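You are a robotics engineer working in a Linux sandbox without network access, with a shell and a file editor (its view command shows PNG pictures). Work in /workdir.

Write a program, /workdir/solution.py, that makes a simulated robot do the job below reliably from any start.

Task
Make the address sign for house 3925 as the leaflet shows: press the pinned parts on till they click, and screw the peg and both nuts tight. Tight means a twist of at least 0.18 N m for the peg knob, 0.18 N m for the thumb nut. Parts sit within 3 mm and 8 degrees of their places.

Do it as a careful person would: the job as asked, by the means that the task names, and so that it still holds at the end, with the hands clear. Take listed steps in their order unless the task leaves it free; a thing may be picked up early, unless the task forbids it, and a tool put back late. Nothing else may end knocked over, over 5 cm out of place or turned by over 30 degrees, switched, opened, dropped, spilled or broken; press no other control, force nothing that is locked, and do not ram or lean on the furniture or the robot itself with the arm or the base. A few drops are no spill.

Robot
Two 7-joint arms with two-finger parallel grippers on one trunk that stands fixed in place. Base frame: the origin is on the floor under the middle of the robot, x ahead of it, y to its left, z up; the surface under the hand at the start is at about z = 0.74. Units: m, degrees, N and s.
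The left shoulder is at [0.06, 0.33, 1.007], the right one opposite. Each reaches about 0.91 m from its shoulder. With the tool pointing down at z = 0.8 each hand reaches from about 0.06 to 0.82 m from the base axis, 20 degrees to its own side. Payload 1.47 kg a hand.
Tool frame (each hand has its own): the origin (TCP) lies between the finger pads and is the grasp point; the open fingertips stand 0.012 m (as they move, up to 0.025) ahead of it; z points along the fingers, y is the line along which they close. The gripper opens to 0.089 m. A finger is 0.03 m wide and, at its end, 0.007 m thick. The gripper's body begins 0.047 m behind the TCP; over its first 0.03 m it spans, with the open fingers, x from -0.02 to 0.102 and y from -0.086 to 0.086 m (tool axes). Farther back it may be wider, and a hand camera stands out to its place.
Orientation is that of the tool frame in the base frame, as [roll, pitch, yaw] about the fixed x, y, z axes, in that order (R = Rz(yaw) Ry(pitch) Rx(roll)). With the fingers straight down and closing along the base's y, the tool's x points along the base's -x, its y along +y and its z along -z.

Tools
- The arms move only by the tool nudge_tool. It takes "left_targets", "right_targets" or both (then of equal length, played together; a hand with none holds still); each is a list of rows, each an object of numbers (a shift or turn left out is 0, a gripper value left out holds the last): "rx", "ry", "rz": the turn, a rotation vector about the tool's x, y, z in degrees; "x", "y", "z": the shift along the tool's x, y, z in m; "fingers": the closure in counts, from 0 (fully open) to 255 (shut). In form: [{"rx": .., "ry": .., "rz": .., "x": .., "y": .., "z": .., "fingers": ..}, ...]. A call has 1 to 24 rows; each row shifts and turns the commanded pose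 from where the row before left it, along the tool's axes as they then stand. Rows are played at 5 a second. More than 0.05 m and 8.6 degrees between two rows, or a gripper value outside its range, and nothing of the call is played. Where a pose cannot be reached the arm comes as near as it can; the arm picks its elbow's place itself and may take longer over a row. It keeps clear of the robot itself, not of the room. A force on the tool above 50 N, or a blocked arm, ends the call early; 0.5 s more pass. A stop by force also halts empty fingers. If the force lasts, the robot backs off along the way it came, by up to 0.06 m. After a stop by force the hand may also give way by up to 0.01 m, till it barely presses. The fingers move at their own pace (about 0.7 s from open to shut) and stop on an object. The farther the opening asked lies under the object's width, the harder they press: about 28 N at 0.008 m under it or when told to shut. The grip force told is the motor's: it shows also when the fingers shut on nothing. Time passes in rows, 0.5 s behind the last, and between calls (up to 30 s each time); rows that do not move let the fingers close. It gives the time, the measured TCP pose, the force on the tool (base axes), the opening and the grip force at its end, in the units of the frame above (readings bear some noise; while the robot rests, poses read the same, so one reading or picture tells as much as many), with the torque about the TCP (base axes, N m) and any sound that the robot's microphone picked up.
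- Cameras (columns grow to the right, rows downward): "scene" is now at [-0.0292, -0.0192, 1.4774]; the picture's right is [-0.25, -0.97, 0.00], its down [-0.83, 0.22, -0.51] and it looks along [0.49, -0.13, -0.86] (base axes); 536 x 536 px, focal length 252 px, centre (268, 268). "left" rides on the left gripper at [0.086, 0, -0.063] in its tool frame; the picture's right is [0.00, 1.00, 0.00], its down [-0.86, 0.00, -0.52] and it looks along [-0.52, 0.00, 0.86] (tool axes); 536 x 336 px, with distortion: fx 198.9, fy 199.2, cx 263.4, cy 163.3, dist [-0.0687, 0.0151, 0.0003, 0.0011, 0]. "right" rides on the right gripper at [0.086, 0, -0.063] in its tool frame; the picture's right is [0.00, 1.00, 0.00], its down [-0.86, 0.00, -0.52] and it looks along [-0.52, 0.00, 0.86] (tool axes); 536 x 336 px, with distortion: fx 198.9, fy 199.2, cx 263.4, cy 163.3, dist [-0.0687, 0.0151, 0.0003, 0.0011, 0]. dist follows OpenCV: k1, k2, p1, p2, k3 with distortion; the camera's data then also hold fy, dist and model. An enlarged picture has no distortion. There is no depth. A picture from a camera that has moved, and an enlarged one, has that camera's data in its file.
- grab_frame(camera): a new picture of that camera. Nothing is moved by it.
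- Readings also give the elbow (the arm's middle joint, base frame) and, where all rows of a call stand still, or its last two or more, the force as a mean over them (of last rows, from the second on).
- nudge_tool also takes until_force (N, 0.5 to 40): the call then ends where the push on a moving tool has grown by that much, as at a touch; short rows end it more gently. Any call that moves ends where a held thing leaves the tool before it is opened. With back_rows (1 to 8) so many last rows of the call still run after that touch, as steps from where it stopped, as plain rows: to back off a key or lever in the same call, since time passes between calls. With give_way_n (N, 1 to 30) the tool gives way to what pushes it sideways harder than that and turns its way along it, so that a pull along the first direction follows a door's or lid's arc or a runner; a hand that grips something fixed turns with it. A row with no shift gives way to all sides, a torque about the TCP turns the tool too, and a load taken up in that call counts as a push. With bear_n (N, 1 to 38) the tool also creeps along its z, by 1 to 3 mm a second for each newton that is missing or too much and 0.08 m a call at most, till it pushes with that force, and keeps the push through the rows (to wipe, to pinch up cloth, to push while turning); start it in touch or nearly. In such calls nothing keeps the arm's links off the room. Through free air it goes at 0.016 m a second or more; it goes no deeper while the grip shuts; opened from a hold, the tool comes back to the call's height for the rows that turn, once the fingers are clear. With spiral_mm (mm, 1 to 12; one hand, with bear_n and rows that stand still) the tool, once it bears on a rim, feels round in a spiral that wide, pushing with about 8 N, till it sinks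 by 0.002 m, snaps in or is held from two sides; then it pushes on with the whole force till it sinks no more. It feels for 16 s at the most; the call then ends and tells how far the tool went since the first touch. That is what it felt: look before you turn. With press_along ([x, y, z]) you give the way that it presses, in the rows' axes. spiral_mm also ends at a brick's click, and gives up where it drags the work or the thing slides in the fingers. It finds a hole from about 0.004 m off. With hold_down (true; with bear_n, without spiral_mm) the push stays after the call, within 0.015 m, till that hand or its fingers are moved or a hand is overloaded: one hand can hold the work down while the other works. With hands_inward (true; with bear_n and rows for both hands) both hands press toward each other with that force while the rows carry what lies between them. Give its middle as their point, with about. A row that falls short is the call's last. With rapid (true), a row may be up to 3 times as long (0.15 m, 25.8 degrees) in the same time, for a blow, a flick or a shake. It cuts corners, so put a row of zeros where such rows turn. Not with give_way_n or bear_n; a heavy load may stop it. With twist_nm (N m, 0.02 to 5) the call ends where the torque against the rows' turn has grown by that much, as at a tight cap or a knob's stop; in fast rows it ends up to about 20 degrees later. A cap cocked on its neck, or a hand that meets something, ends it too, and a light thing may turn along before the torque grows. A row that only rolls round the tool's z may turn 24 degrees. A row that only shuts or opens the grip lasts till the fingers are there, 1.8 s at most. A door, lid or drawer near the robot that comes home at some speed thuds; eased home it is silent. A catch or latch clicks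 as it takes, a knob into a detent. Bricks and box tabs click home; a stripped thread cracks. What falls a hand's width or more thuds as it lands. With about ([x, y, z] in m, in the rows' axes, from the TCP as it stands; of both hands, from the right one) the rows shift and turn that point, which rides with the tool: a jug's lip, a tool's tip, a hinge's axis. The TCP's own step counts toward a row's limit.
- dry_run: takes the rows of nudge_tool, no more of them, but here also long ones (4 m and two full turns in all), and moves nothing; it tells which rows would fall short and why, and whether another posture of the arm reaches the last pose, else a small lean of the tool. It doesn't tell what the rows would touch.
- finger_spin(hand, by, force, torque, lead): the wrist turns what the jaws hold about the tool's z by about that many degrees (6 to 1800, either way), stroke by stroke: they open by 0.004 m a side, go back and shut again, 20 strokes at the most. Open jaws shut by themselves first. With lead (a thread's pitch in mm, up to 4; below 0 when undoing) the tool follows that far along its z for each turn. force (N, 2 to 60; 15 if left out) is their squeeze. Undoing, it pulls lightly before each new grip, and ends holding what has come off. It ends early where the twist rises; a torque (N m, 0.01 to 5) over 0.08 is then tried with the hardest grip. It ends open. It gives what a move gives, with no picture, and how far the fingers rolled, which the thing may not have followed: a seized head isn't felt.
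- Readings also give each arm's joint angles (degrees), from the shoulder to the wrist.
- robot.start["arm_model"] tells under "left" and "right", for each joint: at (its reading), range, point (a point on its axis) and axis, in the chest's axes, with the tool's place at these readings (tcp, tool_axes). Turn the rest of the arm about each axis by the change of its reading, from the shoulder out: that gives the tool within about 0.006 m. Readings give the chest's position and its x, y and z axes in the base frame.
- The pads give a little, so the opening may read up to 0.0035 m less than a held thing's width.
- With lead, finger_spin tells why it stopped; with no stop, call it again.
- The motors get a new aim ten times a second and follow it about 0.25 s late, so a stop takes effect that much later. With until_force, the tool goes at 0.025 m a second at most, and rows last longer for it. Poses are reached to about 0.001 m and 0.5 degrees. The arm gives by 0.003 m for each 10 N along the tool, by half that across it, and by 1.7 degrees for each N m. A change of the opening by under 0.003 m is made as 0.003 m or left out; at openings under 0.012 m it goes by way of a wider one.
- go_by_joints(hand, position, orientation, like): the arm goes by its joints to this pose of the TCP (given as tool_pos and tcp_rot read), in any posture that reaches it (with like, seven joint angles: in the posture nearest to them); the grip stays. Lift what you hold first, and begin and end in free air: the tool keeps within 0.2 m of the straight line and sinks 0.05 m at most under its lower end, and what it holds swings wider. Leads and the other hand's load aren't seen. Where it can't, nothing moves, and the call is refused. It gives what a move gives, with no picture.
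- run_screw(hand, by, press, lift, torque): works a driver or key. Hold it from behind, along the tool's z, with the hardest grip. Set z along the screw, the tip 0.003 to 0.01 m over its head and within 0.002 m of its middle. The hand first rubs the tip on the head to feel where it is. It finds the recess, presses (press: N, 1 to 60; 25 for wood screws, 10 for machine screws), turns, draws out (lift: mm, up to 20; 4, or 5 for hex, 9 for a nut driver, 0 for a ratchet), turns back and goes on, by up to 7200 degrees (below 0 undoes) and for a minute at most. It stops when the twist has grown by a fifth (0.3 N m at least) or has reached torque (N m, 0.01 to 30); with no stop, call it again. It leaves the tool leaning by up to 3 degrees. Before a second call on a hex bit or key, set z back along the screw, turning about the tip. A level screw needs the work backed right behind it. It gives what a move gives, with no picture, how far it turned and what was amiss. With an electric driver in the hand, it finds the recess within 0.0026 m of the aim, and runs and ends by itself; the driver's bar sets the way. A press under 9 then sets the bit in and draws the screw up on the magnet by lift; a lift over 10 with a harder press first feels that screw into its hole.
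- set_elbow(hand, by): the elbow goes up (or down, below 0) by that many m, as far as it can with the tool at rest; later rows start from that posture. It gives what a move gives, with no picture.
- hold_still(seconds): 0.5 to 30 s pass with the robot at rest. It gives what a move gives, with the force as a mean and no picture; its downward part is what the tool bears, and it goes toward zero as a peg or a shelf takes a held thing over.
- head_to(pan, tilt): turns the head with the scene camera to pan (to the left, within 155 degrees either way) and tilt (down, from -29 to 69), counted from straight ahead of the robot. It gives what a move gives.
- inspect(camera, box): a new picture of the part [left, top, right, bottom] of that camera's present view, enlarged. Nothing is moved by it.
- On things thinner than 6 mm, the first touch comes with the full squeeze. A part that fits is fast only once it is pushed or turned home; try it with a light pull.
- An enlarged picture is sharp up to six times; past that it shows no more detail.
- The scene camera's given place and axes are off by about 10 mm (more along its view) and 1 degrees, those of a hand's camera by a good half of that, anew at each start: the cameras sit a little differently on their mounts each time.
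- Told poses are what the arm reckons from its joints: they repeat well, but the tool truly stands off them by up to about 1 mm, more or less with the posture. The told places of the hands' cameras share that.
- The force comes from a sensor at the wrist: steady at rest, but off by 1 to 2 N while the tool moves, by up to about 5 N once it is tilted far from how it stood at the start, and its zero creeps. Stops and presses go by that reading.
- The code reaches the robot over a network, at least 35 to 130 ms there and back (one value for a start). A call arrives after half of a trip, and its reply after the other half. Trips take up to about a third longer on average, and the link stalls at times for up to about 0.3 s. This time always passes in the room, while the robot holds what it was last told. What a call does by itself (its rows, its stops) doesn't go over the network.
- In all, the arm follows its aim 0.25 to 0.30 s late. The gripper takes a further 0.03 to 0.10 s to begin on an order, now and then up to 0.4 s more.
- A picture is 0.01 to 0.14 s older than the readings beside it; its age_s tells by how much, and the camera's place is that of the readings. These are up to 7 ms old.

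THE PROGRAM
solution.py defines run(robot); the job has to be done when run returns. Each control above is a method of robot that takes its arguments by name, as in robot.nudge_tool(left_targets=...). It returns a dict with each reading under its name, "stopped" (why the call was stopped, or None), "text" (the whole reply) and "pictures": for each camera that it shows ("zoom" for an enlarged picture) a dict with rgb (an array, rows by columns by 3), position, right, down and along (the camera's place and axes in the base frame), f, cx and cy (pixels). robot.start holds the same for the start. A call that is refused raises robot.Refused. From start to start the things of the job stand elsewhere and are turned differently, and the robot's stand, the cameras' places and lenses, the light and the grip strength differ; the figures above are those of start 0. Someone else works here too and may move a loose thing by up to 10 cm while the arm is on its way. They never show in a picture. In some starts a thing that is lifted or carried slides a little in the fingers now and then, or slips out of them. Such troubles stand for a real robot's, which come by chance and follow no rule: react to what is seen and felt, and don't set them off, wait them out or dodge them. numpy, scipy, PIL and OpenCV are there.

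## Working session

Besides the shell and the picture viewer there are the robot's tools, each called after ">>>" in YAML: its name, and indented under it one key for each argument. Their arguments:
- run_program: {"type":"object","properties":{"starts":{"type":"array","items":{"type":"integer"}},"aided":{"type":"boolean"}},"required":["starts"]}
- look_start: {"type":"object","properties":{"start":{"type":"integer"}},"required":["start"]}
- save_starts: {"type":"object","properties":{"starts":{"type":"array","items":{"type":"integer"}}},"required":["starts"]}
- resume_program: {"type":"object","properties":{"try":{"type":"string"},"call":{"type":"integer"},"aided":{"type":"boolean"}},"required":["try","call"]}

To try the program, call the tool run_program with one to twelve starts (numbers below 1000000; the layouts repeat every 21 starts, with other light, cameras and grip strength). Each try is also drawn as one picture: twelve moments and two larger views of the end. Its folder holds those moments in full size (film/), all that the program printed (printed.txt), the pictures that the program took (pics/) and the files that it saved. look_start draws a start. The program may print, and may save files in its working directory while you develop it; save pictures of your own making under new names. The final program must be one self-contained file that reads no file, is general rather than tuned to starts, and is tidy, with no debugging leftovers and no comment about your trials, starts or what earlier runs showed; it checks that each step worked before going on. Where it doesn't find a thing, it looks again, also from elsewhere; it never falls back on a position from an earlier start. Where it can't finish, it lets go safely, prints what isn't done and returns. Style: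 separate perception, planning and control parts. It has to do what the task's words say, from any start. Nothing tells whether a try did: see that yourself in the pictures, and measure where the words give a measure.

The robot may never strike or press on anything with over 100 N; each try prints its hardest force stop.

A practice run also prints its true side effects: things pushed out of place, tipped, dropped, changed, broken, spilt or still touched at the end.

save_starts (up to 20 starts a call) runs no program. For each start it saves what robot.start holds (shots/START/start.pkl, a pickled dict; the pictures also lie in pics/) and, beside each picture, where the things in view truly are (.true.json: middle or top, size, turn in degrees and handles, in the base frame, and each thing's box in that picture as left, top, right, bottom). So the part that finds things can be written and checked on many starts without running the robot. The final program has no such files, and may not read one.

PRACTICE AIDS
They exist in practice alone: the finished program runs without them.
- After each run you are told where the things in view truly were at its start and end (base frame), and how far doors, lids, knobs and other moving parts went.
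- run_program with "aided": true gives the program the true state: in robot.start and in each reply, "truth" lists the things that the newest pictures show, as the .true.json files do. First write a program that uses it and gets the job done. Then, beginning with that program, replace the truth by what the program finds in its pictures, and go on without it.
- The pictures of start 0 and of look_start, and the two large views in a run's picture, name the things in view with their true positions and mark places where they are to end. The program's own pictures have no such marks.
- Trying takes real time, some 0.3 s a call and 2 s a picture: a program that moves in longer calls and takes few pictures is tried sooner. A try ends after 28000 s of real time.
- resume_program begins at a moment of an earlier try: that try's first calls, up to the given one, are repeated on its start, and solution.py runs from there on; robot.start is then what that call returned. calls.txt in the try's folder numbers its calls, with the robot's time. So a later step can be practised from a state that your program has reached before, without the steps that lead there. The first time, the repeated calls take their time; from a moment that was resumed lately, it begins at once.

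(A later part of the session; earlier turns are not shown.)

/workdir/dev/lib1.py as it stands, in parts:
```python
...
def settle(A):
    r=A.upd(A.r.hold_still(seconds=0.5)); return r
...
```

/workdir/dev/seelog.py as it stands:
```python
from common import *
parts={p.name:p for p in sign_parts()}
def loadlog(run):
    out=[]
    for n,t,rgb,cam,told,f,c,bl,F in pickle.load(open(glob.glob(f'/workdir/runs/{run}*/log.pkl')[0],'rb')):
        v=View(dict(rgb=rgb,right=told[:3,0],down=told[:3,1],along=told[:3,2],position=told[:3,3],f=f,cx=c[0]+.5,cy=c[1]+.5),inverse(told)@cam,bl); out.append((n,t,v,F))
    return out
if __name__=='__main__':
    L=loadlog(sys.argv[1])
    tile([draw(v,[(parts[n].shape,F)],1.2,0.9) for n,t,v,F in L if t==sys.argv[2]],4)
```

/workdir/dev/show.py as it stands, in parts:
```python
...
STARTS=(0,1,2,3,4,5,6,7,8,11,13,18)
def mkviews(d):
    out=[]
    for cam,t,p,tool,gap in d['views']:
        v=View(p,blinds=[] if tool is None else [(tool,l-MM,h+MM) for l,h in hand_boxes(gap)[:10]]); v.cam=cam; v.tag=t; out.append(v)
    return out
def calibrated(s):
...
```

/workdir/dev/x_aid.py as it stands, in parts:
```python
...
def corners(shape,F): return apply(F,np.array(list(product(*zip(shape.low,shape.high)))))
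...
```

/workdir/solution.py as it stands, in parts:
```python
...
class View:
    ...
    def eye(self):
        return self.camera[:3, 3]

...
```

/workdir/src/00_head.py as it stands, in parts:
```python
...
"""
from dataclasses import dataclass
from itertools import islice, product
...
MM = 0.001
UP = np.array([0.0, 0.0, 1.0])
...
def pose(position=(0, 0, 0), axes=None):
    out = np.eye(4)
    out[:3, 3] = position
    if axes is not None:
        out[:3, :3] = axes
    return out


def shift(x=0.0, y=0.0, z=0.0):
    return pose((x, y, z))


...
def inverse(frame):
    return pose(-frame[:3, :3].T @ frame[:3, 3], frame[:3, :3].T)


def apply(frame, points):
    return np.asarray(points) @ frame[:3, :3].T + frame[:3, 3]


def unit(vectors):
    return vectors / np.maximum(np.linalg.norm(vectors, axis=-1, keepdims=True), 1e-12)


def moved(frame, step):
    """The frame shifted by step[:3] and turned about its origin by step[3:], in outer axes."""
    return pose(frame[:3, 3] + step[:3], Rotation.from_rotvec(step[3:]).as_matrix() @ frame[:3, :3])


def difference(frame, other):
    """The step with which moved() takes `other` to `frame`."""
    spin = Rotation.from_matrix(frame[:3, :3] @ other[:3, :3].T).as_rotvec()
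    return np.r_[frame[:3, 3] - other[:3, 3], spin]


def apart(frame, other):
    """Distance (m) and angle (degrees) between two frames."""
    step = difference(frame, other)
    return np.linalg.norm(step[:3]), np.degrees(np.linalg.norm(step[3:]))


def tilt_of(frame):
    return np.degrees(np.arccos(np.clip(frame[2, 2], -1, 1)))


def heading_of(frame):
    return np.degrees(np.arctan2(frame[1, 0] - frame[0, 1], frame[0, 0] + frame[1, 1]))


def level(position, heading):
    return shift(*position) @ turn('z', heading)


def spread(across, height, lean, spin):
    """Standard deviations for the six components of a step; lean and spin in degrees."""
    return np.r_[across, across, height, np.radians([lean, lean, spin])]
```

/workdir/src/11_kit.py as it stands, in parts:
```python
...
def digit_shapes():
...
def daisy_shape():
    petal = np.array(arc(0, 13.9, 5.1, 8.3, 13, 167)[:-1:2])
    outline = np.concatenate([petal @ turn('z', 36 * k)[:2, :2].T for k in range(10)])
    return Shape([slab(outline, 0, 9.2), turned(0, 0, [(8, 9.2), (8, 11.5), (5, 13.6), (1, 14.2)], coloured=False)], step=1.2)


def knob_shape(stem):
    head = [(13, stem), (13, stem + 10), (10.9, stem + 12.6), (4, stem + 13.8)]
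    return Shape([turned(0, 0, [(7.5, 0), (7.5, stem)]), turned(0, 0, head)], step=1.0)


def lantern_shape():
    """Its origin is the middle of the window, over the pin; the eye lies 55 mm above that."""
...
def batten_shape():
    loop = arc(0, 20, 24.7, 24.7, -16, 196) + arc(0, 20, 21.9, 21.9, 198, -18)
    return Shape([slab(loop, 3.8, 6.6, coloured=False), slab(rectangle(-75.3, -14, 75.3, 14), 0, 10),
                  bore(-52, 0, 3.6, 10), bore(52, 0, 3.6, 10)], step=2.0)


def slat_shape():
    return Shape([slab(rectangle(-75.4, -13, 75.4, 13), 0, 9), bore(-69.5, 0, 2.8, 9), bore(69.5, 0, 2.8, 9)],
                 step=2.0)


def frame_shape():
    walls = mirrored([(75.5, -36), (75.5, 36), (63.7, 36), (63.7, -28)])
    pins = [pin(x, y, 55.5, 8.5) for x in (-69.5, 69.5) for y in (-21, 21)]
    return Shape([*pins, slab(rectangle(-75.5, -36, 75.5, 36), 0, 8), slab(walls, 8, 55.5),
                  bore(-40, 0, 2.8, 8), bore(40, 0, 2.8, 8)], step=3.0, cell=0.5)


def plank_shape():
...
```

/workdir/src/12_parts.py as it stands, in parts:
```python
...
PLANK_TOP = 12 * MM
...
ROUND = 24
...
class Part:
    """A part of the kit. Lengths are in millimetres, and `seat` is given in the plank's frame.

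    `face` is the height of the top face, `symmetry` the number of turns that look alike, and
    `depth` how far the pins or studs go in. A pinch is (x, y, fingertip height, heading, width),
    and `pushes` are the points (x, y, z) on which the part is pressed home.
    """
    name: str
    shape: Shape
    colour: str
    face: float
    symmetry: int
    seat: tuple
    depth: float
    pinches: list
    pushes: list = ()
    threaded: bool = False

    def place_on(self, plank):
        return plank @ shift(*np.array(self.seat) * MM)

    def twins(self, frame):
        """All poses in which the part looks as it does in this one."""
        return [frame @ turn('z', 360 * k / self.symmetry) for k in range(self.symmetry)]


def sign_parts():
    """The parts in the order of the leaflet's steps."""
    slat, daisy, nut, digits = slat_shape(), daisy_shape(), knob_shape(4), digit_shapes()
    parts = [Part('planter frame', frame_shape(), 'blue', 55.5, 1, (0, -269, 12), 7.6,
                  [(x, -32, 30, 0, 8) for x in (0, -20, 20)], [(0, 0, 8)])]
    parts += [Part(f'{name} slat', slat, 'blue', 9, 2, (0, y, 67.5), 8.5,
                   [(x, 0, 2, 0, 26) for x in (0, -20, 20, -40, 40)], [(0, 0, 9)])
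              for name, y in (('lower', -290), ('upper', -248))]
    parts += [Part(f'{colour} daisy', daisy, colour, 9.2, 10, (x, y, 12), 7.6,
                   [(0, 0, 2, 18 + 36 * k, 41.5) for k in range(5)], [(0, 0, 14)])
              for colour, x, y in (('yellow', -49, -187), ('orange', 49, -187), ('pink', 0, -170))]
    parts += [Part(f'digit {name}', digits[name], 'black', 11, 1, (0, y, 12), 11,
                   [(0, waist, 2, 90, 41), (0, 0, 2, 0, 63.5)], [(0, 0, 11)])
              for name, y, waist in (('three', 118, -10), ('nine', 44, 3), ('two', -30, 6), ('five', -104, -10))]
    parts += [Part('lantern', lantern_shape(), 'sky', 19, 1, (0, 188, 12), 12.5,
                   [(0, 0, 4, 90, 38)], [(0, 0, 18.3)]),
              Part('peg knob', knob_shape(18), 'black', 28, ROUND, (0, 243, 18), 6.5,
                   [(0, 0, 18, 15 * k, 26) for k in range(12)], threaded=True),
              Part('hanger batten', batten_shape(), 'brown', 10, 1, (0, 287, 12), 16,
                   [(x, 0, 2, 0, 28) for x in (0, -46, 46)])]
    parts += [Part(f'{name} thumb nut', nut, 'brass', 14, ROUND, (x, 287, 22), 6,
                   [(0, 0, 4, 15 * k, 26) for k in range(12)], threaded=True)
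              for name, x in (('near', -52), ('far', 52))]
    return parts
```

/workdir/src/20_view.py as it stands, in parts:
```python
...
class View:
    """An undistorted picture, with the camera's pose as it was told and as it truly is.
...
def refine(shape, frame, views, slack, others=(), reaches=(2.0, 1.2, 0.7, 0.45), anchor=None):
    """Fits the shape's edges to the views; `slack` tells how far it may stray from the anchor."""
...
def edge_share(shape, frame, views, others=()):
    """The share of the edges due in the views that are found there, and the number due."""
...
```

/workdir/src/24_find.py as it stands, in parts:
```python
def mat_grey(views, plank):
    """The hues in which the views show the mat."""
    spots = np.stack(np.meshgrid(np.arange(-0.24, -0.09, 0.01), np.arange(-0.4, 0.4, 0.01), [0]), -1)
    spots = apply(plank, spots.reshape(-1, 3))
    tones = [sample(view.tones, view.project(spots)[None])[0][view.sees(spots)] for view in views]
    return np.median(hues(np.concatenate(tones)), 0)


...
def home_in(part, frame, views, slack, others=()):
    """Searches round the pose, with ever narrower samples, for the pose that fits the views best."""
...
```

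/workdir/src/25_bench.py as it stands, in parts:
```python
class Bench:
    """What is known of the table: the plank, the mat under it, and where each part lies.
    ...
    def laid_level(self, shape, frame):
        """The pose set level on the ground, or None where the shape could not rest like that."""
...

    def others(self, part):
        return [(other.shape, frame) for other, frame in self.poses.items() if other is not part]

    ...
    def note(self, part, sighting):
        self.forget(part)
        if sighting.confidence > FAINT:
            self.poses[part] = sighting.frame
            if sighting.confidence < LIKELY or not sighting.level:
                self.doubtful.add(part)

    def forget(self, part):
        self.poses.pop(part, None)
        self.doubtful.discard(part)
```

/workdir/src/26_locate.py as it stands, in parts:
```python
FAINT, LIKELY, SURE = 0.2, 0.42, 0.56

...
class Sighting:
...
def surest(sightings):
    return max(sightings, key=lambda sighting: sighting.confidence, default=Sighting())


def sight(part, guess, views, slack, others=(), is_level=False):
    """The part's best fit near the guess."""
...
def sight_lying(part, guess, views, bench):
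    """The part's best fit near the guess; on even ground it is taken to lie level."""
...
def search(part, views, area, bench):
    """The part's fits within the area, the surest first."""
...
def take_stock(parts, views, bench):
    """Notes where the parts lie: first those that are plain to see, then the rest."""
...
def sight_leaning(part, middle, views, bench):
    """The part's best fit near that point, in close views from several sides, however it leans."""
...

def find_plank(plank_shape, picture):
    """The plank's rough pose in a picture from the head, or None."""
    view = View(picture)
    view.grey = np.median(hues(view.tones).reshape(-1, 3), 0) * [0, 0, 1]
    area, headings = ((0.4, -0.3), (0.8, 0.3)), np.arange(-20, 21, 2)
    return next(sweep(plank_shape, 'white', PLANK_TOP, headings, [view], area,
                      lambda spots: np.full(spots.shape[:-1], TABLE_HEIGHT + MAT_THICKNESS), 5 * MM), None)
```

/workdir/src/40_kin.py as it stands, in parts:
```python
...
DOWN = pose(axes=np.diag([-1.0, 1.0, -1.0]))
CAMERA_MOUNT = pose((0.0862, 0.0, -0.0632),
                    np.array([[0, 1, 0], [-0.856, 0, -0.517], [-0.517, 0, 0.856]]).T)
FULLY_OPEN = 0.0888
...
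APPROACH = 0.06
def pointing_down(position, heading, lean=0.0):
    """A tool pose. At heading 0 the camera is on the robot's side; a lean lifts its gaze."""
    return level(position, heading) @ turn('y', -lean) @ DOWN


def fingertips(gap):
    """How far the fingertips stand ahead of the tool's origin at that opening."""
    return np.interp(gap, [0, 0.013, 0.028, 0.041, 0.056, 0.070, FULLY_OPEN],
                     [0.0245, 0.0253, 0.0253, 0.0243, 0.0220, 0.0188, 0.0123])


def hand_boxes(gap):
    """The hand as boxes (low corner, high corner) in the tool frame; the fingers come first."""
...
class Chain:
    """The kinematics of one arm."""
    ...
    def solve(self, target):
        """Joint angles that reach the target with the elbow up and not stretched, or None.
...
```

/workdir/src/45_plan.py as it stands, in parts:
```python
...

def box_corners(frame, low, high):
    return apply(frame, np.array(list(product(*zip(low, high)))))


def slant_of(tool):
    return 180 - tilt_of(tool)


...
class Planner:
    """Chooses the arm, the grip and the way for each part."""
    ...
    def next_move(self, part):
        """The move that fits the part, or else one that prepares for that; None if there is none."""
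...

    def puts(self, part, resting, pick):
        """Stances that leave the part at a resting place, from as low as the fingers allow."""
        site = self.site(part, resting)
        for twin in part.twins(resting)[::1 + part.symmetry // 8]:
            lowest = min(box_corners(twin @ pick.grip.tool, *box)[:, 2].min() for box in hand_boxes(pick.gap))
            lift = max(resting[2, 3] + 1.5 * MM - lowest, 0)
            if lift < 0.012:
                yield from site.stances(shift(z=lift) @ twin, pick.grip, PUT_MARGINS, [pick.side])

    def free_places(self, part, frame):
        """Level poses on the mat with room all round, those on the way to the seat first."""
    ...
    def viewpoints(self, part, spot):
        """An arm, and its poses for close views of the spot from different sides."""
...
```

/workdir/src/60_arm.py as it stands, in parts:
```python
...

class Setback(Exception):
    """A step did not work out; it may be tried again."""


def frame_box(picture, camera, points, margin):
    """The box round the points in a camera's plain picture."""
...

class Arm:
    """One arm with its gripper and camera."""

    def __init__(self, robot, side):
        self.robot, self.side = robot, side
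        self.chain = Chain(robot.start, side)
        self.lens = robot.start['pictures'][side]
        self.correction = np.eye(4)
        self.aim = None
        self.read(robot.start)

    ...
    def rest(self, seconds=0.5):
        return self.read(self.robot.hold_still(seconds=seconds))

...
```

```bash
cd /workdir; python3 - <<'E'
s=open('src/60_arm.py').read()
a=s.index('class Arm:')
s=s[:a]+'''def raised(tool, height):
    return pose((*tool[:2, 3], max(tool[2, 3], height)), tool[:3, :3])


class Arm:
    """One arm with its gripper and camera."""

    FREE_HEIGHT = 0.95

    def __init__(self, robot, side):
        self.robot, self.side = robot, side
        self.sign = 1 if side == 'left' else -1
        self.chain = Chain(robot.start, side)
        self.lens = robot.start['pictures'][side]
        self.correction, self.grey = np.eye(4), np.zeros(3)
        self.plank = None
        self.aim = None
        self.snaps = 0
        self.parked = False
        self.read(robot.start)

    def read(self, reply):
        def reading(name):
            return np.array(reply[f'{self.side}_{name}'], float)

        self.tool = pose(reading('tool_pos'), Rotation.from_euler('xyz', reading('tcp_rot'), degrees=True).as_matrix())
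        self.joints, self.gap = reading('joint angles'), float(reading('finger_gap'))
        self.snaps += any(line.startswith('heard') and ('snap' in line or 'click' in line)
                          for line in reply['text'].splitlines())
        if self.aim is None or reply['stopped']:
            self.aim = self.tool
        return reply

    def nudge(self, rows, **options):
        self.parked = False
        return self.read(self.robot.nudge_tool(**{f'{self.side}_targets': rows}, **options))

    def rows_through(self, waypoints, stride):
        """Yields each row along straight lines through the waypoints, with the pose it leads to."""
        previous = self.aim
        for target in waypoints:
            start, (distance, angle) = previous, apart(target, previous)
            count = int(max(distance / stride, angle / 8.3)) + 1
            for k in range(1, count + 1):
                aim = moved(start, difference(target, start) * k / count)
                step = inverse(previous) @ aim
                values = np.r_[step[:3, 3], Rotation.from_matrix(step[:3, :3]).as_rotvec(degrees=True)]
                yield dict(zip(('x', 'y', 'z', 'rx', 'ry', 'rz'), values.tolist())), aim
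                previous = aim

    def feel(self, *waypoints, stride=0.032, **options):
        """Moves along straight lines; returns why it was stopped, or None."""
        steps = list(self.rows_through(waypoints, stride))
        for first in range(0, len(steps), 24):
            rows, aims = zip(*steps[first:first + 24])
            self.aim = aims[-1]
            stopped = self.nudge(list(rows), **options)['stopped']
            if stopped:
                return stopped
        return None

    def glide(self, *waypoints, **options):
        """Moves along straight lines that ought to be free."""
        stopped = self.feel(*waypoints, **options)
        if stopped:
            raise Setback(f'the {self.side} hand was stopped: {stopped}')

    def staging(self, tool):
        """A pose in free air over the tool's, drawn in toward the shoulder where it is out of reach."""
        inward = unit((self.chain.pivots[0] - tool[:3, 3]) * [1, 1, 0])
        for pull in (0, 0.04, 0.08, 0.12):
            high = shift(*pull * inward) @ raised(tool, self.FREE_HEIGHT)
            if self.chain.solve(high) is not None:
                return high
        return raised(tool, self.FREE_HEIGHT)

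    def rise(self):
        if self.aim[2, 3] < self.FREE_HEIGHT - 0.002:
            self.glide(raised(self.aim, min(self.aim[2, 3] + 0.06, self.FREE_HEIGHT)), self.staging(self.aim))

    def travel(self, target):
        """Takes the empty hand to the target by way of free air, into the elbow-up posture."""
        self.rise()
        high = self.staging(target)
        joints = self.chain.solve(high)
        if joints is None:
            raise Setback('a pose is out of reach')
        angles = Rotation.from_matrix(high[:3, :3]).as_euler('xyz', degrees=True)
        try:
            reply = self.robot.go_by_joints(hand=self.side, position=high[:3, 3].tolist(),
                                            orientation=angles.tolist(), like=joints.tolist())
        except self.robot.Refused as refusal:
            raise Setback(f'no way to a pose: {refusal}') from refusal
        self.aim, self.parked = high, False
        if self.read(reply)['stopped']:
            raise Setback(f"the {self.side} arm was stopped: {reply['stopped']}")
        if apart(target, high)[0] > MM:
            self.glide(target)

    def park(self):
        if not self.parked:
            self.travel(pointing_down((0.25, 0.62 * self.sign, 1.05), 180))
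            self.parked = True

    def set_gap(self, gap):
        self.nudge([{'fingers': int(np.clip(round(255 * (1 - gap / (FULLY_OPEN + 0.0007))), 0, 255))}])

    def holds(self, width):
        return -5 * MM < self.gap - width < 4 * MM

    def bear(self, force, **options):
        """Pushes along the fingers with that force."""
        self.nudge([{}] * 6, bear_n=force, **options)
        self.aim = self.tool

    def spin(self, degrees):
        """Turns a threaded part with the fingers; tells whether it became tight."""
        reply = self.read(self.robot.finger_spin(hand=self.side, by=degrees, force=15, torque=TIGHTENING,
                                                 lead=np.sign(degrees) * THREAD_PITCH))
        self.aim = self.tool
        return 'rose to the torque' in reply['text']

    def shoot(self, box):
        """A view of that box of the hand camera's picture, taken at rest."""
        self.read(self.robot.hold_still(seconds=0.5))
        picture = self.robot.inspect(camera=self.side, box=box)['pictures']['zoom']
        blinds = [(self.tool, low - MM, high + MM) for low, high in hand_boxes(self.gap)[:10]]
        return View(picture, self.correction, blinds, self.grey)

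    def look(self, points, margin):
        """An enlarged view of the points, with a margin in pixels of the plain picture."""
        return self.shoot(frame_box(self.lens, self.tool @ CAMERA_MOUNT @ self.correction, points, margin))


'''
s=s.replace('''class Setback(Exception):''','''TIGHTENING = 0.25
THREAD_PITCH = 1.0


class Setback(Exception):''')
open('src/60_arm.py','w').write(s)

s=open('src/12_parts.py').read()
s=s.replace('''    and `pushes` are the points (x, y, z) on which the part is pressed home.
''','''    `pushes` are the points (x, y, z) on which the part is pressed till it clicks, and `base` is the
    part that it rests on, if that is not the plank.
''').replace("`depth` how far the pins or studs go in. A pinch is (x, y, fingertip height, heading, width),","`depth` how far the pins or studs go in. A pinch is (x, y, fingertip height, heading, width),")
s=s.replace("    threaded: bool = False\n","    threaded: bool = False\n    base: 'Part' = None\n")
s=s.replace('''    def twins(self''','''    def corners(self, frame):
        return box_corners(frame, self.shape.low, self.shape.high)

    def twins(self''')
a=s.index('def sign_parts')
s=s[:a]+'''def sign_parts():
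    """The parts in the order of the leaflet's steps."""
    slat, daisy, nut, digits = slat_shape(), daisy_shape(), knob_shape(4), digit_shapes()
    frame = Part('planter frame', frame_shape(), 'blue', 55.5, 1, (0, -269, 12), 7.6,
                 [(x, -32, 30, 0, 8) for x in (0, -20, 20)], [(x, 4, 8) for x in (0, -30, 30)])
    slats = [Part(f'{name} slat', slat, 'blue', 9, 2, (0, y, 67.5), 8.5,
                  [(x, 0, 2, 0, 26) for x in (0, -20, 20, -40, 40)], [(x, 0, 9) for x in (0, -50, 50)], base=frame)
             for name, y in (('lower', -290), ('upper', -248))]
    daisies = [Part(f'{colour} daisy', daisy, colour, 9.2, 10, (x, y, 12), 7.6,
                    [(0, 0, 2, 18 + 36 * k, 41) for k in range(5)], [(0, 0, 14)])
               for colour, x, y in (('yellow', -49, -187), ('orange', 49, -187), ('pink', 0, -170))]
    number = [Part(f'digit {name}', digits[name], 'black', 11, 1, (0, y, 12), 11,
                   [(0, waist, 2, 90, 40.5), (0, 0, 2, 0, 63)], [(0, y, 11) for y in (0, -22, 22)])
              for name, y, waist in (('three', 118, -10), ('nine', 44, 3), ('two', -30, 6), ('five', -104, -10))]
    lantern = Part('lantern', lantern_shape(), 'sky', 19, 1, (0, 188, 12), 12.5, [(0, 0, 4, 90, 38)])
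    peg = Part('peg knob', knob_shape(18), 'black', 28, ROUND, (0, 243, 18), 6.5,
               [(0, 0, 18, 15 * k, 26) for k in range(12)], threaded=True, base=lantern)
    batten = Part('hanger batten', batten_shape(), 'brown', 10, 1, (0, 287, 12), 16,
                  [(x, 0, 2, 0, 28) for x in (0, -41, 41)])
    nuts = [Part(f'{name} thumb nut', nut, 'brass', 14, ROUND, (x, 287, 22), 6,
                 [(0, 0, 4, 15 * k, 26) for k in range(12)], threaded=True, base=batten)
            for name, x in (('near', -52), ('far', 52))]
    return [frame, *slats, *daisies, *number, lantern, peg, batten, *nuts]


'''
open('src/12_parts.py','w').write(s)
s=open('src/45_plan.py').read()
bc='''def box_corners(frame, low, high):
    return apply(frame, np.array(list(product(*zip(low, high)))))


'''
s=s.replace(bc,''); open('src/45_plan.py','w').write(s)
s=open('src/00_head.py').read()
s=s.replace("def spread(",bc+"def spread("); open('src/00_head.py','w').write(s)

s=open('src/26_locate.py').read()
s=s.replace('''def find_plank(''','''def sight_held(part, expected, view, others):
    """The part's pose in the fingers, where it was expected or where it has slid to."""
    steady = refine(part.shape, expected, [view], spread(2 * MM, MM, 2, 4), others)
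    sighting = Sighting(steady, edge_share(part.shape, steady, [view], others)[0])
    for slack in (spread(2 * MM, 2 * MM, 3, 3), spread(5 * MM, 4 * MM, 7, 7)):
        slid = home_in(part, expected, [view], slack, others)
        share = edge_share(part.shape, slid, [view], others)[0]
        if share > sighting.confidence + 0.04:
            sighting = Sighting(slid, share)
    return sighting


def sight_seat(part, view, bench, held):
    """The part's seat as the view shows it past the held part, and how well its base shows."""
    others = [*bench.others(part), (part.shape, held)]
    slack, reaches = spread(1.5 * MM, 0.5 * MM, 0.05, 0.15), (2.0, 1.3, 0.8, 0.5)
    plank, share = refine(bench.plank_shape, bench.plank, [view], slack, others, reaches), 1.0
    if part.base:
        others = [(shape, frame) for shape, frame in others if shape is not part.base.shape]
        base = refine(part.base.shape, part.base.place_on(plank), [view], spread(MM, 0.5 * MM, 0.3, 0.5), others, reaches)
        share = edge_share(part.base.shape, base, [view], others)[0]
        if not part.threaded:
            plank = base @ inverse(part.base.place_on(np.eye(4)))
    seat = part.place_on(plank)
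    return Sighting(level(seat[:3, 3], heading_of(seat)), share)


def find_plank(''')
open('src/26_locate.py','w').write(s)
E
cat > src/70_scout.py <<'E'
class Scout:
    """Moves the cameras to find the plank and the parts, and keeps the bench up to date."""

    WIDE, NARROW = [93, 0, 433, 212], [133, 62, 393, 223]

    def __init__(self, robot, arms):
        self.robot, self.arms = robot, arms
        self.bench = Bench(plank_shape(), None)
        self.planner = Planner(self.bench, {side: arm.chain for side, arm in arms.items()})
        self.overview = []
        self.surveys = 0

    def use(self, side):
        """That arm, once the other one is out of its way."""
        for arm in self.arms.values():
            if arm.side != side:
                arm.park()
        if self.arms[side].plank is not None:
            self.bench.plank = self.arms[side].plank
        return self.arms[side]

    def set_up(self, parts):
        """Finds the plank, calibrates both hand cameras on it and takes stock of the parts."""
        for arm in self.arms.values():
            arm.park()
        for pan, tilt in ((0, 55), (-15, 48), (15, 62)):
            self.robot.head_to(pan=pan, tilt=tilt)
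            self.bench.plank = find_plank(self.bench.plank_shape, self.robot.grab_frame(camera='scene')['pictures']['scene'])
            self.overview = []
            if self.bench.plank is not None and all(self.calibrate(self.use(side)) for side in self.arms):
                take_stock(parts, self.overview, self.bench)
                return
        raise Setback('the plank was not found')

    def overlook(self, arm):
        """Views of this arm's half of the table; each survey takes them from other places."""
        back, aside, heading = ((0.17, 0, 180), (0.15, -0.05, 165), (0.19, 0.05, 195))[self.surveys % 3]
        views = []
        for along in (0.33, 0.08) if arm.sign > 0 else (-0.42, -0.17):
            arm.travel(pointing_down(self.bench.plank[:3, 3] + [-back, along + aside, 0.325], heading, -17))
            views.append(arm.shoot(self.WIDE))
        return views

    def calibrate(self, arm):
        """Fits the arm's camera and the plank to each other; tells whether the plank showed."""
        shape, views = self.bench.plank_shape, self.overlook(arm)
        overview = views[:]
        plank, arm.correction = calibrate(shape, self.bench.plank, views, 2 * MM)
        spot = apply(plank, (0, 0.22 * arm.sign, PLANK_TOP))
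        for heading, lean in ((180, -15), (180 - 45 * arm.sign, -25), (90, 0), (270, 0)):
            camera = pointing_down((0, 0, 0), heading, lean) @ CAMERA_MOUNT
            tool = pointing_down(spot - 0.22 * camera[:3, 2] - camera[:3, 3], heading, lean)
            if arm.chain.solve(tool) is not None:
                arm.travel(tool)
                views.append(arm.shoot(self.NARROW))
        plank, arm.correction = calibrate(shape, plank, views, 4 * MM)
        if edge_share(shape, plank, views)[0] < 0.35:
            arm.correction = np.eye(4)
            return False
        plank[2, 3] = self.touch(arm, plank) - PLANK_TOP
        plank, arm.correction = calibrate(shape, plank, views, 0.05 * MM)
        self.bench.plank = arm.plank = level(plank[:3, 3], heading_of(plank))
        arm.grey = mat_grey(overview, plank)
        for view in overview:
            view.grey = arm.grey
        self.overview += overview
        return True

    @staticmethod
    def touch(arm, plank):
        """The height of the plank's top, felt with the shut fingers."""
        for x, y in ((-0.045, 0.12), (0.045, 0.07)):
            spot = apply(plank, (x, y * arm.sign, PLANK_TOP + fingertips(0)))
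            arm.travel(pointing_down(spot + 0.04 * UP, 180))
            arm.set_gap(0)
            if not arm.feel(pointing_down(spot + 0.008 * UP, 180), until_force=5):
                arm.feel(pointing_down(spot - 0.008 * UP, 180), stride=2 * MM, until_force=3)
            error = arm.tool[2, 3] - spot[2]
            arm.glide(pointing_down(spot + 0.08 * UP, 180))
            arm.set_gap(FULLY_OPEN)
            if abs(error) < 5 * MM:
                return plank[2, 3] + PLANK_TOP + error
        return plank[2, 3] + PLANK_TOP

    def survey(self, parts):
        """Looks over the whole table anew for these parts."""
        self.surveys += 1
        self.overview = []
        for side in sorted(self.arms, key=lambda side: self.arms[side].parked):
            arm = self.use(side)
            arm.rise()
            arm.set_gap(FULLY_OPEN)
            self.overview += self.overlook(arm)
        take_stock(parts, self.overview, self.bench)

    def examine(self, part, spot):
        """Looks at the spot closely from several sides; tells whether the part lies there."""
        side, tools = self.planner.viewpoints(part, spot)
        arm, views = self.use(side), []
        reach = part.shape.radius + 0.018
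        for tool in tools:
            arm.travel(tool)
            if arm.gap < 0.08:
                arm.set_gap(FULLY_OPEN)
            views.append(arm.look(box_corners(shift(*spot), (-reach, -reach, 0), (reach, reach, 0)), 4))
        sighting = sight_leaning(part, spot, views, self.bench) if views else Sighting()
        if sighting.confidence < CLOSE:
            return False
        self.bench.settle(part, sighting.frame)
        return True

    def locate(self, part, loose):
        """Makes sure that the bench holds the part's true pose."""
        bench = self.bench
        if part in bench.doubtful and not self.examine(part, apply(bench.poses[part], part.shape.middle)):
            bench.forget(part)
        if part not in bench.poses:
            self.survey(loose)
        if part not in bench.poses or part in bench.doubtful:
            spots = [apply(each.frame, part.shape.middle) for each in search(part, self.overview, bench.area, bench)]
            if not any(self.examine(part, spot) for spot in distinct(spots, 0.02)[:3]):
                bench.forget(part)
                raise Setback('it was not found')

    def confirm(self, arm, part):
        """The part's pose from just above it. If it is not where it was, the bench learns that."""
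        bench, known = self.bench, self.bench.poses[part]
        view = arm.look(part.corners(known), 22)
        if bench.lies_level(part):
            middle = apply(known, part.shape.middle)[:2]
            sighting = sight_lying(part, known, [view], bench)
            elsewhere = surest(search(part, [view], (middle - 0.03, middle + 0.03), bench))
            if elsewhere.confidence > sighting.confidence + 0.03:
                sighting = elsewhere
        else:
            sighting = sight(part, known, [view], spread(MM, 0.7 * MM, 1.5, 1.5), bench.others(part))
        if sighting.confidence < LIKELY:
            bench.forget(part)
            raise Setback('it is no longer where it was')
        frame = nearest(part.twins(sighting.frame), known)
        distance, angle = apart(frame, known)
        if distance > 4 * MM or (angle > 6 and part.symmetry != ROUND):
            bench.note(part, sighting)
            raise Setback('it has been moved')
        return frame


E
cat > src/80_fitter.py <<'E'
class Fitter:
    """Picks the parts up, sets them on their seats and makes them fast."""

    HOVER = 8 * MM

    def __init__(self, scout):
        self.scout, self.bench, self.planner = scout, scout.bench, scout.planner
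        self.arm = None
        self.move = None
        self.held = None

    def height_over(self, seat):
        """How far the held part stands above the seat."""
        return (self.arm.tool @ self.held)[2, 3] - seat[2, 3]

    def pick(self, move):
        """Closes the fingers on the part."""
        part, stance = move.part, move.pick
        arm = self.arm = self.scout.use(stance.side)
        arm.travel(stance.tool @ shift(z=-APPROACH))
        arm.set_gap(stance.gap)
        frame = self.scout.confirm(arm, part)
        tool = frame @ stance.grip.tool
        stopped = arm.feel(tool @ shift(z=-0.04), tool, until_force=7)
        if apart(arm.tool, tool)[0] > 3 * MM:
            arm.glide(arm.aim @ shift(z=-0.03))
            self.bench.forget(part)
            raise Setback('something is in the way of the fingers' if stopped else 'the arm falls short')
        arm.set_gap(max(stance.grip.width - 0.010, 0))
        self.move, self.held = move, inverse(arm.tool) @ frame
        self.check_hold()

    def check_hold(self):
        if not self.arm.holds(self.move.pick.grip.width):
            self.held = None
            self.bench.forget(self.move.part)
            raise Setback('it is not in the fingers')

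    def carry(self, end):
        """Takes the held part to that tool pose, over whatever lies between."""
        arm = self.arm
        twist = arm.chain.twist(arm.joints, arm.aim, end)
        route = self.planner.route(self.move.part, self.held, arm.gap, arm.aim, end, twist)
        stopped = arm.feel(route[0], stride=0.016) or arm.feel(*route[1:], end)
        self.check_hold()
        if stopped:
            raise Setback(f'the carry was stopped: {stopped}')

    def release(self, gap):
        """Opens the fingers and draws them clear of the part."""
        arm, part = self.arm, self.move.part
        frame, self.held = arm.tool @ self.held, None
        arm.set_gap(gap)
        tips = apply(arm.aim, (0, 0, fingertips(gap)))
        arm.glide(arm.aim @ shift(z=-(part.corners(frame)[:, 2].max() - tips[2] + 0.008) / -arm.aim[2, 2]), stride=0.015)

    def set_down(self, put):
        """Leaves the held part on the mat."""
        arm, part = self.arm, self.move.part
        tool = put.part_pose @ inverse(self.held)
        self.carry(shift(z=0.02) @ tool)
        if arm.feel(shift(z=-3 * MM) @ tool, stride=3 * MM, until_force=3):
            arm.glide(shift(z=0.5 * MM) @ arm.aim)
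        self.check_hold()
        self.bench.poses[part] = arm.tool @ self.held
        self.bench.doubtful.add(part)
        self.release(put.gap)

    def aim_at_seat(self, seat):
        """Hovers over the seat till the picture shows the held part right above it; returns the seat."""
        arm, part = self.arm, self.move.part
        for _ in range(4):
            view = arm.look(np.r_[part.corners(arm.tool @ self.held), part.corners(seat)], 14)
            self.check_hold()
            sighting = sight_held(part, arm.tool @ self.held, view, self.bench.others(part))
            if sighting.confidence < LIKELY:
                raise Setback('it does not show in the fingers')
            self.held = inverse(arm.tool) @ sighting.frame
            place = sight_seat(part, view, self.bench, sighting.frame)
            if place.confidence < FAINT:
                self.bench.fitted.remove(part.base)
                self.bench.forget(part.base)
                raise Setback(f'the {part.base.name} is not in its place')
            seat = nearest(part.twins(place.frame), sighting.frame)
            if part.symmetry > 2:
                seat = level(seat[:3, 3], heading_of(sighting.frame))
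            hover = shift(z=part.depth * MM + self.HOVER) @ seat @ inverse(self.held)
            distance, angle = apart(hover, arm.tool)
            if slant_of(hover) > (6 if part.threaded else 25):
                raise Setback('it has tipped in the fingers')
            if distance < 3 * MM and angle < 2.5:
                return seat
            arm.glide(hover, stride=0.01)
        raise Setback('it keeps shifting in the fingers')

    def insert(self, seat):
        """Lowers the held part onto its pins or stud; returns the seat."""
        arm, part = self.arm, self.move.part
        depth = part.depth * MM
        self.carry(shift(z=depth + self.HOVER) @ seat @ inverse(self.held))
        for _ in range(3):
            seat = self.aim_at_seat(seat)
            goal = seat @ inverse(self.held)
            arm.feel(shift(z=depth + 3 * MM) @ goal, stride=4 * MM, until_force=8)
            arm.feel(shift(z=-2 * MM) @ goal, stride=2 * MM, until_force=4)
            self.check_hold()
            if part.threaded:
                entered = self.height_over(seat) < depth + 2.5 * MM
            else:
                arm.bear(10)
                if self.height_over(seat) > 3.5 * MM:
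                    arm.bear(12, spiral_mm=3)
                entered = self.height_over(seat) < 3.5 * MM
            self.check_hold()
            if entered:
                return seat
            arm.glide(shift(z=depth + self.HOVER) @ goal, stride=5 * MM)
        raise Setback('it does not go onto its pins')

    def press(self, part, seat, snaps):
        """Presses on the part with the shut fingers till the arm has heard more than `snaps` clicks."""
        arm = self.arm
        heading = heading_of(arm.aim @ inverse(DOWN))
        clear = part.corners(seat)[:, 2].max() + 8 * MM + fingertips(0)
        arm.set_gap(0)
        for push, forces in zip([*part.pushes, part.pushes[0]], [(22, 38), (38,), (38,), (38,)]):
            tool = pointing_down(apply(seat, np.array(push) * MM) + fingertips(0) * UP, heading)
            arm.glide(raised(tool, clear), shift(z=6 * MM) @ tool, stride=0.015)
            arm.feel(shift(z=-3 * MM) @ tool, stride=3 * MM, until_force=4)
            for force in forces:
                if arm.snaps == snaps:
                    arm.bear(force)
            arm.glide(raised(arm.aim, clear), stride=0.015)
            if arm.snaps > snaps:
                return
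        raise Setback('it does not click')

    def screw(self, seat):
        """Turns the held part down its stud till it is tight, and lets go."""
        arm, move = self.arm, self.move
        heading = heading_of(arm.aim @ inverse(DOWN))
        height = inverse(self.held)[2, 3]
        self.held = None
        for _ in range(5):
            tight = arm.spin(1800)
            heading = heading_of(arm.aim @ inverse(DOWN))
            if tight:
                break
            arm.glide(pointing_down((*seat[:2, 3], max(arm.tool[2, 3], seat[2, 3] + height)), heading))
            arm.set_gap(move.pick.grip.width - 0.010)
            self.check_hold()
        arm.glide(arm.aim @ shift(z=-0.03), stride=0.015)
        if not tight:
            raise Setback('it does not get tight')

    def verify(self, part, seat):
        """Checks by a close view that the part sits on its seat."""
        arm, others = self.arm, self.bench.others(part)
        arm.glide(arm.aim @ shift(z=-0.025))
        view = arm.look(part.corners(seat), 14)
        frame = refine(part.shape, seat, [view], spread(0.7 * MM, 3 * MM, 2, 2), others, (3, 2, 1.2, 0.7, 0.45))
        distance, angle = apart(frame, seat)
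        if edge_share(part.shape, frame, [view], others)[0] < 0.4 or distance > 2.5 * MM or angle > 6:
            raise Setback('it does not sit on its seat')

    def fit(self, move):
        """Carries out a final move. A part that already stands on its pins is only made fast."""
        part = move.part
        placed = self.bench.on_seat(part)
        snaps = self.scout.arms[move.pick.side].snaps
        self.pick(move)
        seat = level((*(self.arm.tool @ self.held)[:2, 3], move.put.part_pose[2, 3]),
                     heading_of(self.arm.tool @ self.held)) if placed else self.insert(move.put.part_pose)
        self.bench.poses[part] = seat
        self.bench.doubtful.add(part)
        if part.threaded:
            self.screw(seat)
        else:
            self.release(move.put.gap)
        if not part.pushes:
            self.verify(part, seat)
        elif self.arm.snaps == snaps:
            self.press(part, seat, snaps)
        self.bench.doubtful.discard(part)
        self.bench.fitted.append(part)

    def carry_out(self, move):
        if move.final:
            self.fit(move)
        else:
            self.pick(move)
            self.set_down(move.put)

    def free_hand(self):
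        """After a setback: puts down what the hand still holds, and lifts the open hand."""
        if self.held is not None:
            try:
                put = self.planner.put_down(self.move, self.arm.tool, self.held)
                if put is not None:
                    self.set_down(put)
            except Setback as setback:
                print(f'{self.move.part.name}: {setback}')
        if self.held is not None:
            self.arm.feel(shift(z=-0.12) @ self.arm.aim, stride=5 * MM, until_force=4)
            self.bench.forget(self.move.part)
            self.held = None
        if self.move is not None:
            self.arm.set_gap(max(self.arm.gap, self.move.pick.grip.width + 0.006))
            self.arm.feel(self.arm.aim @ shift(z=-0.03), stride=0.015)
        self.move = None


E
cat > src/90_main.py <<'E'
ATTEMPTS = 9


def build(scout, parts):
    """Fits the parts in order, and gives up at one that has had all its attempts."""
    bench, fitter = scout.bench, Fitter(scout)
    attempts = Counter()
    while loose := [part for part in parts if part not in bench.fitted]:
        part = loose[0]
        attempts[part] += 1
        if attempts[part] > ATTEMPTS:
            return
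        try:
            scout.locate(part, loose)
            move = scout.planner.next_move(part)
            if move is not None and move.part in bench.doubtful:
                scout.locate(move.part, loose)
                move = scout.planner.next_move(part)
            if move is None:
                bench.forget(part)
                raise Setback('there is no way to take it')
            fitter.carry_out(move)
            fitter.move = None
        except (Setback, scout.robot.Refused) as setback:
            print(f'{part.name}: {setback}')
            fitter.free_hand()


def run(robot):
    parts = sign_parts()
    arms = {side: Arm(robot, side) for side in ('left', 'right')}
    scout = Scout(robot, arms)
    try:
        scout.set_up(parts)
        build(scout, parts)
    except (Setback, robot.Refused) as setback:
        print(f'Stopped: {setback}')
    for arm in arms.values():
        try:
            arm.park()
        except (Setback, robot.Refused) as setback:
            print(f'The {arm.side} arm is not parked: {setback}')
    undone = [part.name for part in parts if part not in scout.bench.fitted]
    print(f"Not done: {', '.join(undone)}." if undone else 'The sign is complete.')
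E
python3 - <<'E'
s=open('src/00_head.py').read()
s=s.replace("from dataclasses","from collections import Counter\nfrom dataclasses")
s=s.replace("def tilt_of(",'''def nearest(frames, other):
    """Of the frames, the one that is turned least from the other."""
    return min(frames, key=lambda frame: apart(frame, other)[1])


def distinct(points, distance):
    """The points, without those that lie within that distance of an earlier one."""
    return [point for k, point in enumerate(points)
            if all(np.linalg.norm(point - earlier) > distance for earlier in points[:k])]


def tilt_of(''')
open('src/00_head.py','w').write(s)
s=open('src/26_locate.py').read()
s=s.replace("FAINT, LIKELY, SURE = 0.2, 0.42, 0.56","FAINT, LIKELY, CLOSE, SURE = 0.2, 0.42, 0.48, 0.56")
open('src/26_locate.py','w').write(s)
s=open('src/25_bench.py').read()
s=s.replace('''    def others(self''','''    def lies_level(self, part):
        resting = self.laid_level(part.shape, self.poses[part])
        return resting is not None and np.all(np.array(apart(resting, self.poses[part])) < [2.5 * MM, 3.5])

    def on_seat(self, part):
        """Whether the part stands on its pins or its stud."""
        frame = self.poses[part]
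        seat = nearest(part.twins(part.place_on(self.plank)), frame)
        x, y, z = (frame[:3, 3] - seat[:3, 3]) / MM
        highest = part.depth + 1 if part.threaded else 3.5
        return np.hypot(x, y) < 2.5 and z < highest and tilt_of(frame) < 5 and (
            part.symmetry > 2 or apart(frame, seat)[1] < 5)

    def others(self''')
s=s.replace('''    def forget(self''','''    def settle(self, part, frame):
        """Notes a pose that close views have shown."""
        self.poses[part] = frame
        self.doubtful.discard(part)
        if self.lies_level(part):
            self.poses[part] = self.laid_level(part.shape, frame)

    def forget(self''')
open('src/25_bench.py','w').write(s)
s=open('src/45_plan.py').read()
s=s.replace('''    def puts(self''','''    def put_down(self, move, tool, held):
        """A stance that leaves a part, held as it now is, at a free place on the mat; or None."""
        pick = replace(move.pick, grip=replace(move.pick.grip, tool=inverse(held)))
        for resting in islice(self.free_places(move.part, tool @ held), 60):
            puts = list(self.puts(move.part, resting, pick))
            if puts:
                return min(puts, key=lambda put: put.cost)
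        return None

    def puts(self''')
open('src/45_plan.py','w').write(s)
s=open('src/00_head.py').read()
s=s.replace("import dataclass","import dataclass, replace"); open('src/00_head.py','w').write(s)
E
dev/build.sh
```

```text
1871 solution.py
```

```bash
cd /workdir/dev; cat > t20.py <<'E'
from show import *
P=plank_shape()
for s in STARTS:
    d,V,T=calibrated(s); F=find_plank(P,d['views'][0][2]); o=[]
    for c in('left','right'):
        vs=[v for v in mkviews(d) if v.cam==c and v.tag in('survey','cal')]
        A,C=calibrate(P,F,vs[:2],2*MM); Bb,C=calibrate(P,A,vs,4*MM); o.append('%s %s %s %.2f'%(c,(difference(A,T)[:3]*1000).round(0),(difference(Bb,T)[:3]*1000).round(1),edge_share(P,Bb,vs)[0]))
    print(s,*o,flush=True)
E
cat > t21.py <<'E'
from show import *
from seelog import loadlog
parts=sign_parts(); by={p.name:p for p in parts}; P=plank_shape()
d,V,T=calibrated(3); G={v.cam:v.grey for v in V}; B=Bench(P,level(T[:3,3],heading_of(T))); L=loadlog('013')
for n,t,v,F in L:
    if t=='pre': B.poses[by[n]]=F
rng=np.random.default_rng(1)
def e(A,Bb,p): A=nearest(p.twins(A),Bb); x=difference(A,Bb); return '%s %s'%((x[:3]*1000).round(1),np.degrees(x[3:]).round(0))
for n,t,v,F in L:
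    p=by[n]; v.grey=G['left' if parts.index(p)>=10 else 'right']; t0=time.time()
    if t=='pre':
        a=sight_lying(p,F,[v],B); mid=apply(F,p.shape.middle)[:2]; b=surest(search(p,[v],(mid-.03,mid+.03),B)); print(n,'pre %.2f %.2f'%(a.confidence,b.confidence),e(a.frame,F,p),e(b.frame,F,p),'%.0fs'%(time.time()-t0))
    if t=='held':
        for sg in (0,3,6):
            x=np.r_[rng.normal(0,1,3),rng.normal(0,1,3)]; x[:3]*=sg*MM/np.linalg.norm(x[:3]); x[3:]*=np.radians(sg*1.5)/np.linalg.norm(x[3:])
            a=sight_held(p,moved(F,x),v,B.others(p)); print('    held',sg,'%.2f'%a.confidence,e(a.frame,F,p),'%.0fs'%(time.time()-t0))
        pl=sight_seat(p,v,B,F); print('    seat %.2f'%pl.confidence,e(pl.frame,p.place_on(B.plank),p))
    if t=='after': B.poses[p]=p.place_on(B.plank); B.fitted.append(p)
E
export OMP_NUM_THREADS=1; (timeout 500 python3 t20.py > a.txt 2>&1 &  timeout 500 python3 t21.py > b.txt 2>&1; wait); cat a.txt b.txt
```

```text
0 left [-2.  2.  1.] [0.6 0.1 0.4] 0.56 right [ 3. -1.  1.] [-0.1 -0.1  0.2] 0.60
1 left [-0.  0.  1.] [0.5 0.1 0.3] 0.61 right [ 3. -2.  1.] [-0.5 -0.2  0.2] 0.58
2 left [ 4. -1. -2.] [ 0.7 -0.4 -1.6] 0.58 right [-2.  1. -2.] [-0.8  0.7 -0.7] 0.61
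3 left [-3. -2.  0.] [0.4 0.1 0.4] 0.63 right [-2. -2.  0.] [-0.6 -0.1 -0. ] 0.63
4 left [-0.  5. -0.] [-0.2  0.2 -0.2] 0.58 right [ 6. -5.  0.] [ 0.5 -0.2  0.5] 0.60
5 left [-1. -9. -1.] [ 0.7 -0.3 -0.6] 0.61 right [-3.  3. -1.] [-0.5  1.1 -1.6] 0.60
6 left [ 0. -0.  0.] [-0.3 -0.2 -0.4] 0.61 right [8. 2. 0.] [ 0.1  0.2 -0.3] 0.62
7 left [ 8. -6.  1.] [0.1 0.2 0.7] 0.58 right [0. 0. 1.] [ 0.3 -0.1 -0.1] 0.59
8 left [ 3. -2.  0.] [0.3 0.1 0.5] 0.58 right [ 4. -1.  0.] [-0.1 -0.1  0.2] 0.56
11 left [-1. -0.  1.] [-0.3  0.1  0.9] 0.57 right [-6. -4.  1.] [ 0.6 -0.2 -0.3] 0.60
13 left [ 4. -6. -1.] [-0.5  0.2  0.6] 0.63 right [-3.  4. -0.] [ 0.2 -0.2  0. ] 0.60
18 left [-2. -5.  0.] [ 0.1 -0.   0. ] 0.60 right [ 5. -2.  0.] [0.1 0.  0.1] 0.59
planter frame pre 0.75 0.75 [ 0.  -0.   0.1] [-0. -0.  0.] [ 0.  -0.   0.1] [-0. -0.  0.] 1s
    held 0 0.78 [-0. -0.  0.] [-0.  0. -0.] 0s
    held 3 0.78 [-0.  0. -0.] [ 0. -0. -0.] 1s
    held 6 0.78 [-0.  0. -0.] [0. 0. 0.] 1s
    seat 1.00 [-0.1 -0.   0.4] [0. 0. 0.]
lower slat pre 0.84 0.84 [ 0.  -0.1 -0.1] [ 0. -0. -0.] [ 0.  -0.1 -0.1] [ 0.  0. -0.] 1s
    held 0 0.87 [ 0. -0.  0.] [-0. -0. -0.] 0s
    held 3 0.84 [ 0.  -0.3  0.1] [-3. -0. -0.] 1s
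    held 6 0.81 [0.  0.5 0.2] [ 4. -0.  0.] 1s
    seat 0.77 [0.9 0.6 0.3] [0. 0. 0.]
upper slat pre 0.83 0.83 [-0.  -0.1 -0.1] [ 0.  0. -0.] [-0.  -0.3 -0. ] [0. 0. 0.] 1s
    held 0 0.90 [ 0. -0.  0.] [-0. -0.  0.] 0s
    held 3 0.91 [0. 0. 0.] [ 0. -0.  0.] 1s
    held 6 0.90 [ 0.  -0.1  0. ] [-0. -0. -0.] 1s
    seat 0.66 [1.3 0.1 0.2] [0. 0. 0.]
yellow daisy pre 0.87 0.87 [ 0.   0.7 -1.1] [-0.  0. -0.] [ 0.   0.7 -1.2] [-0. -0. -0.] 1s
    held 0 0.81 [-0.   0.4 -0.4] [-0.  0. -0.] 0s
    held 3 0.79 [-0.   1.3 -1.1] [-0.  0. -0.] 1s
    held 6 0.81 [-0.   0.8 -0.7] [-0.  0. -0.] 1s
    seat 1.00 [ 0.  -1.3  0.1] [0. 0. 0.]
orange daisy pre 0.87 0.87 [-0.7 -0.2 -1.2] [ 0.  0. -0.] [-0.7 -0.2 -1.1] [-0.  0. -0.] 1s
    held 0 0.79 [-0.3 -0.5 -0.5] [ 0. -0.  0.] 0s
    held 3 0.79 [-0.4 -0.5 -0.6] [ 0. -0.  0.] 1s
    held 6 0.79 [-0.4 -0.5 -0.6] [ 0. -0.  0.] 1s
    seat 1.00 [ 0.7 -0.4  0.1] [0. 0. 0.]
pink daisy pre 0.86 0.86 [-0.6 -0.2 -1. ] [ 0.  0. -0.] [-0.6 -0.2 -1. ] [ 0.  0. -0.] 1s
    held 0 0.79 [-0.6 -0.2 -0.6] [ 0. -0. -0.] 0s
    held 3 0.79 [-0.8 -0.3 -0.8] [-0.  0. -0.] 1s
    held 6 0.79 [-0.6 -0.2 -0.6] [ 0. -0. -0.] 1s
    seat 1.00 [ 0.9 -0.6  0. ] [0. 0. 0.]
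digit three pre 0.88 0.88 [ 0.   0.  -0.4] [ 0.  0. -0.] [ 0.  -0.  -0.5] [-0.  0. -0.] 1s
    held 0 0.89 [ 0.  -0.2 -0.8] [-0. -0. -0.] 0s
    held 3 0.89 [ 0.  -0.3 -0.8] [-0. -0. -0.] 1s
    held 6 0.89 [ 0.  -0.3 -0.8] [-0.  0. -0.] 1s
    seat 1.00 [ 0.4 -0.5  0. ] [0. 0. 0.]
digit nine pre 0.87 0.87 [-0.   0.1 -0.3] [0. 0. 0.] [-0.   0.1 -0.3] [0. 0. 0.] 1s
    held 0 0.86 [-0.  -0.3 -0.8] [-0.  0. -0.] 0s
    held 3 0.86 [-0.  -0.5 -1. ] [-0.  0. -0.] 1s
    held 6 0.86 [-0.  -0.5 -1. ] [-0.  0. -0.] 1s
    seat 1.00 [ 1.  -0.6  0. ] [0. 0. 0.]
digit two pre 0.86 0.86 [ 0.  -0.  -0.6] [-0. -0.  0.] [ 0.  -0.  -0.6] [-0. -0. -0.] 1s
    held 0 0.84 [ 0.1 -0.3 -0.8] [-0. -0.  0.] 0s
    held 3 0.84 [ 0.1 -0.8 -1.2] [-0. -0.  0.] 1s
    held 6 0.85 [ 0.1 -0.7 -1.1] [-0. -0.  0.] 1s
    seat 1.00 [ 0.2 -0.3  0. ] [0. 0. 0.]
digit five pre 0.92 0.92 [-0.  -0.  -0.5] [-0.  0. -0.] [-0.   0.  -0.5] [-0.  0. -0.] 1s
    held 0 0.14 [-0.4 -0.1  0.6] [-1.  0.  0.] 0s
    held 3 0.17 [-1.7 -3.3 -1.9] [-8.  1.  8.] 1s
    held 6 0.19 [-9.5 -4.  -4.8] [-17.   4.  22.] 1s
    seat 1.00 [ 0.8 -0.2  0.1] [0. 0. 0.]
lantern pre 0.81 0.81 [-0.1  0.2 -0.2] [ 0. -0. -0.] [-0.1  0.1 -0.1] [ 0.  0. -0.] 1s
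    held 0 0.83 [-0.  0. -0.] [0. 0. 0.] 0s
    held 3 0.82 [-0.  0. -0.] [0. 0. 0.] 1s
    held 6 0.82 [-0.2 -0.   0.1] [0. 1. 0.] 1s
    seat 1.00 [ 0.  -0.1 -0. ] [0. 0. 0.]
peg knob pre 0.85 0.86 [-0.3  0.4 -0.4] [0. 0. 5.] [-0.1  0.2 -0. ] [ 0.  0. -1.] 0s
    held 0 0.88 [-0.   0.1 -0.1] [ 0.  0. -1.] 0s
    held 3 0.88 [-0.1  0.1 -0.1] [0. 0. 1.] 0s
    held 6 0.88 [-0.   0.1 -0.1] [ 0. -0.  7.] 1s
    seat 0.80 [ 0.5 -0.5 -0.1] [0. 0. 0.]
hanger batten pre 0.73 0.74 [-0.1 -0.2  0.5] [ 0. -0.  0.] [-0.1 -0.2  0.2] [-0.  0.  0.] 1s
    held 0 0.76 [-0.3 -0.   0. ] [ 0. -0.  0.] 0s
    held 3 0.75 [-0.2 -0.   0. ] [ 0. -0.  0.] 1s
    held 6 0.75 [-0.2 -0.  -0. ] [ 0. -0.  0.] 1s
    seat 1.00 [ 0.9  0.2 -0.3] [0. 0. 0.]
near thumb nut pre 0.85 0.85 [ 0.2 -0.   0.3] [-0. -0. -6.] [0.3 0.1 0.8] [0. 0. 2.] 1s
    held 0 0.90 [-0.1  0.  -0. ] [ 0.  0. -0.] 0s
    held 3 0.89 [ 0.2 -0.1  0.2] [-0.  0. -1.] 1s
    held 6 0.90 [-0.8  0.1 -0.5] [ 0.  1. -6.] 1s
    seat 0.84 [ 0.5 -0.2 -0.1] [0. 0. 0.]
far thumb nut pre 0.85 0.85 [-0.   0.   0.1] [0. 0. 2.] [ 0.  -0.   0.2] [-0.  0.  3.] 1s
    held 0 0.89 [-0.  0. -0.] [0. 0. 1.] 0s
    held 3 0.88 [-0.3 -0.  -0.2] [-0.  0. -6.] 1s
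    held 6 0.88 [-0.4 -0.1 -0.2] [0. 0. 6.] 1s
    seat 0.74 [-0.3  0.8  0. ] [0. 0. 0.]
```

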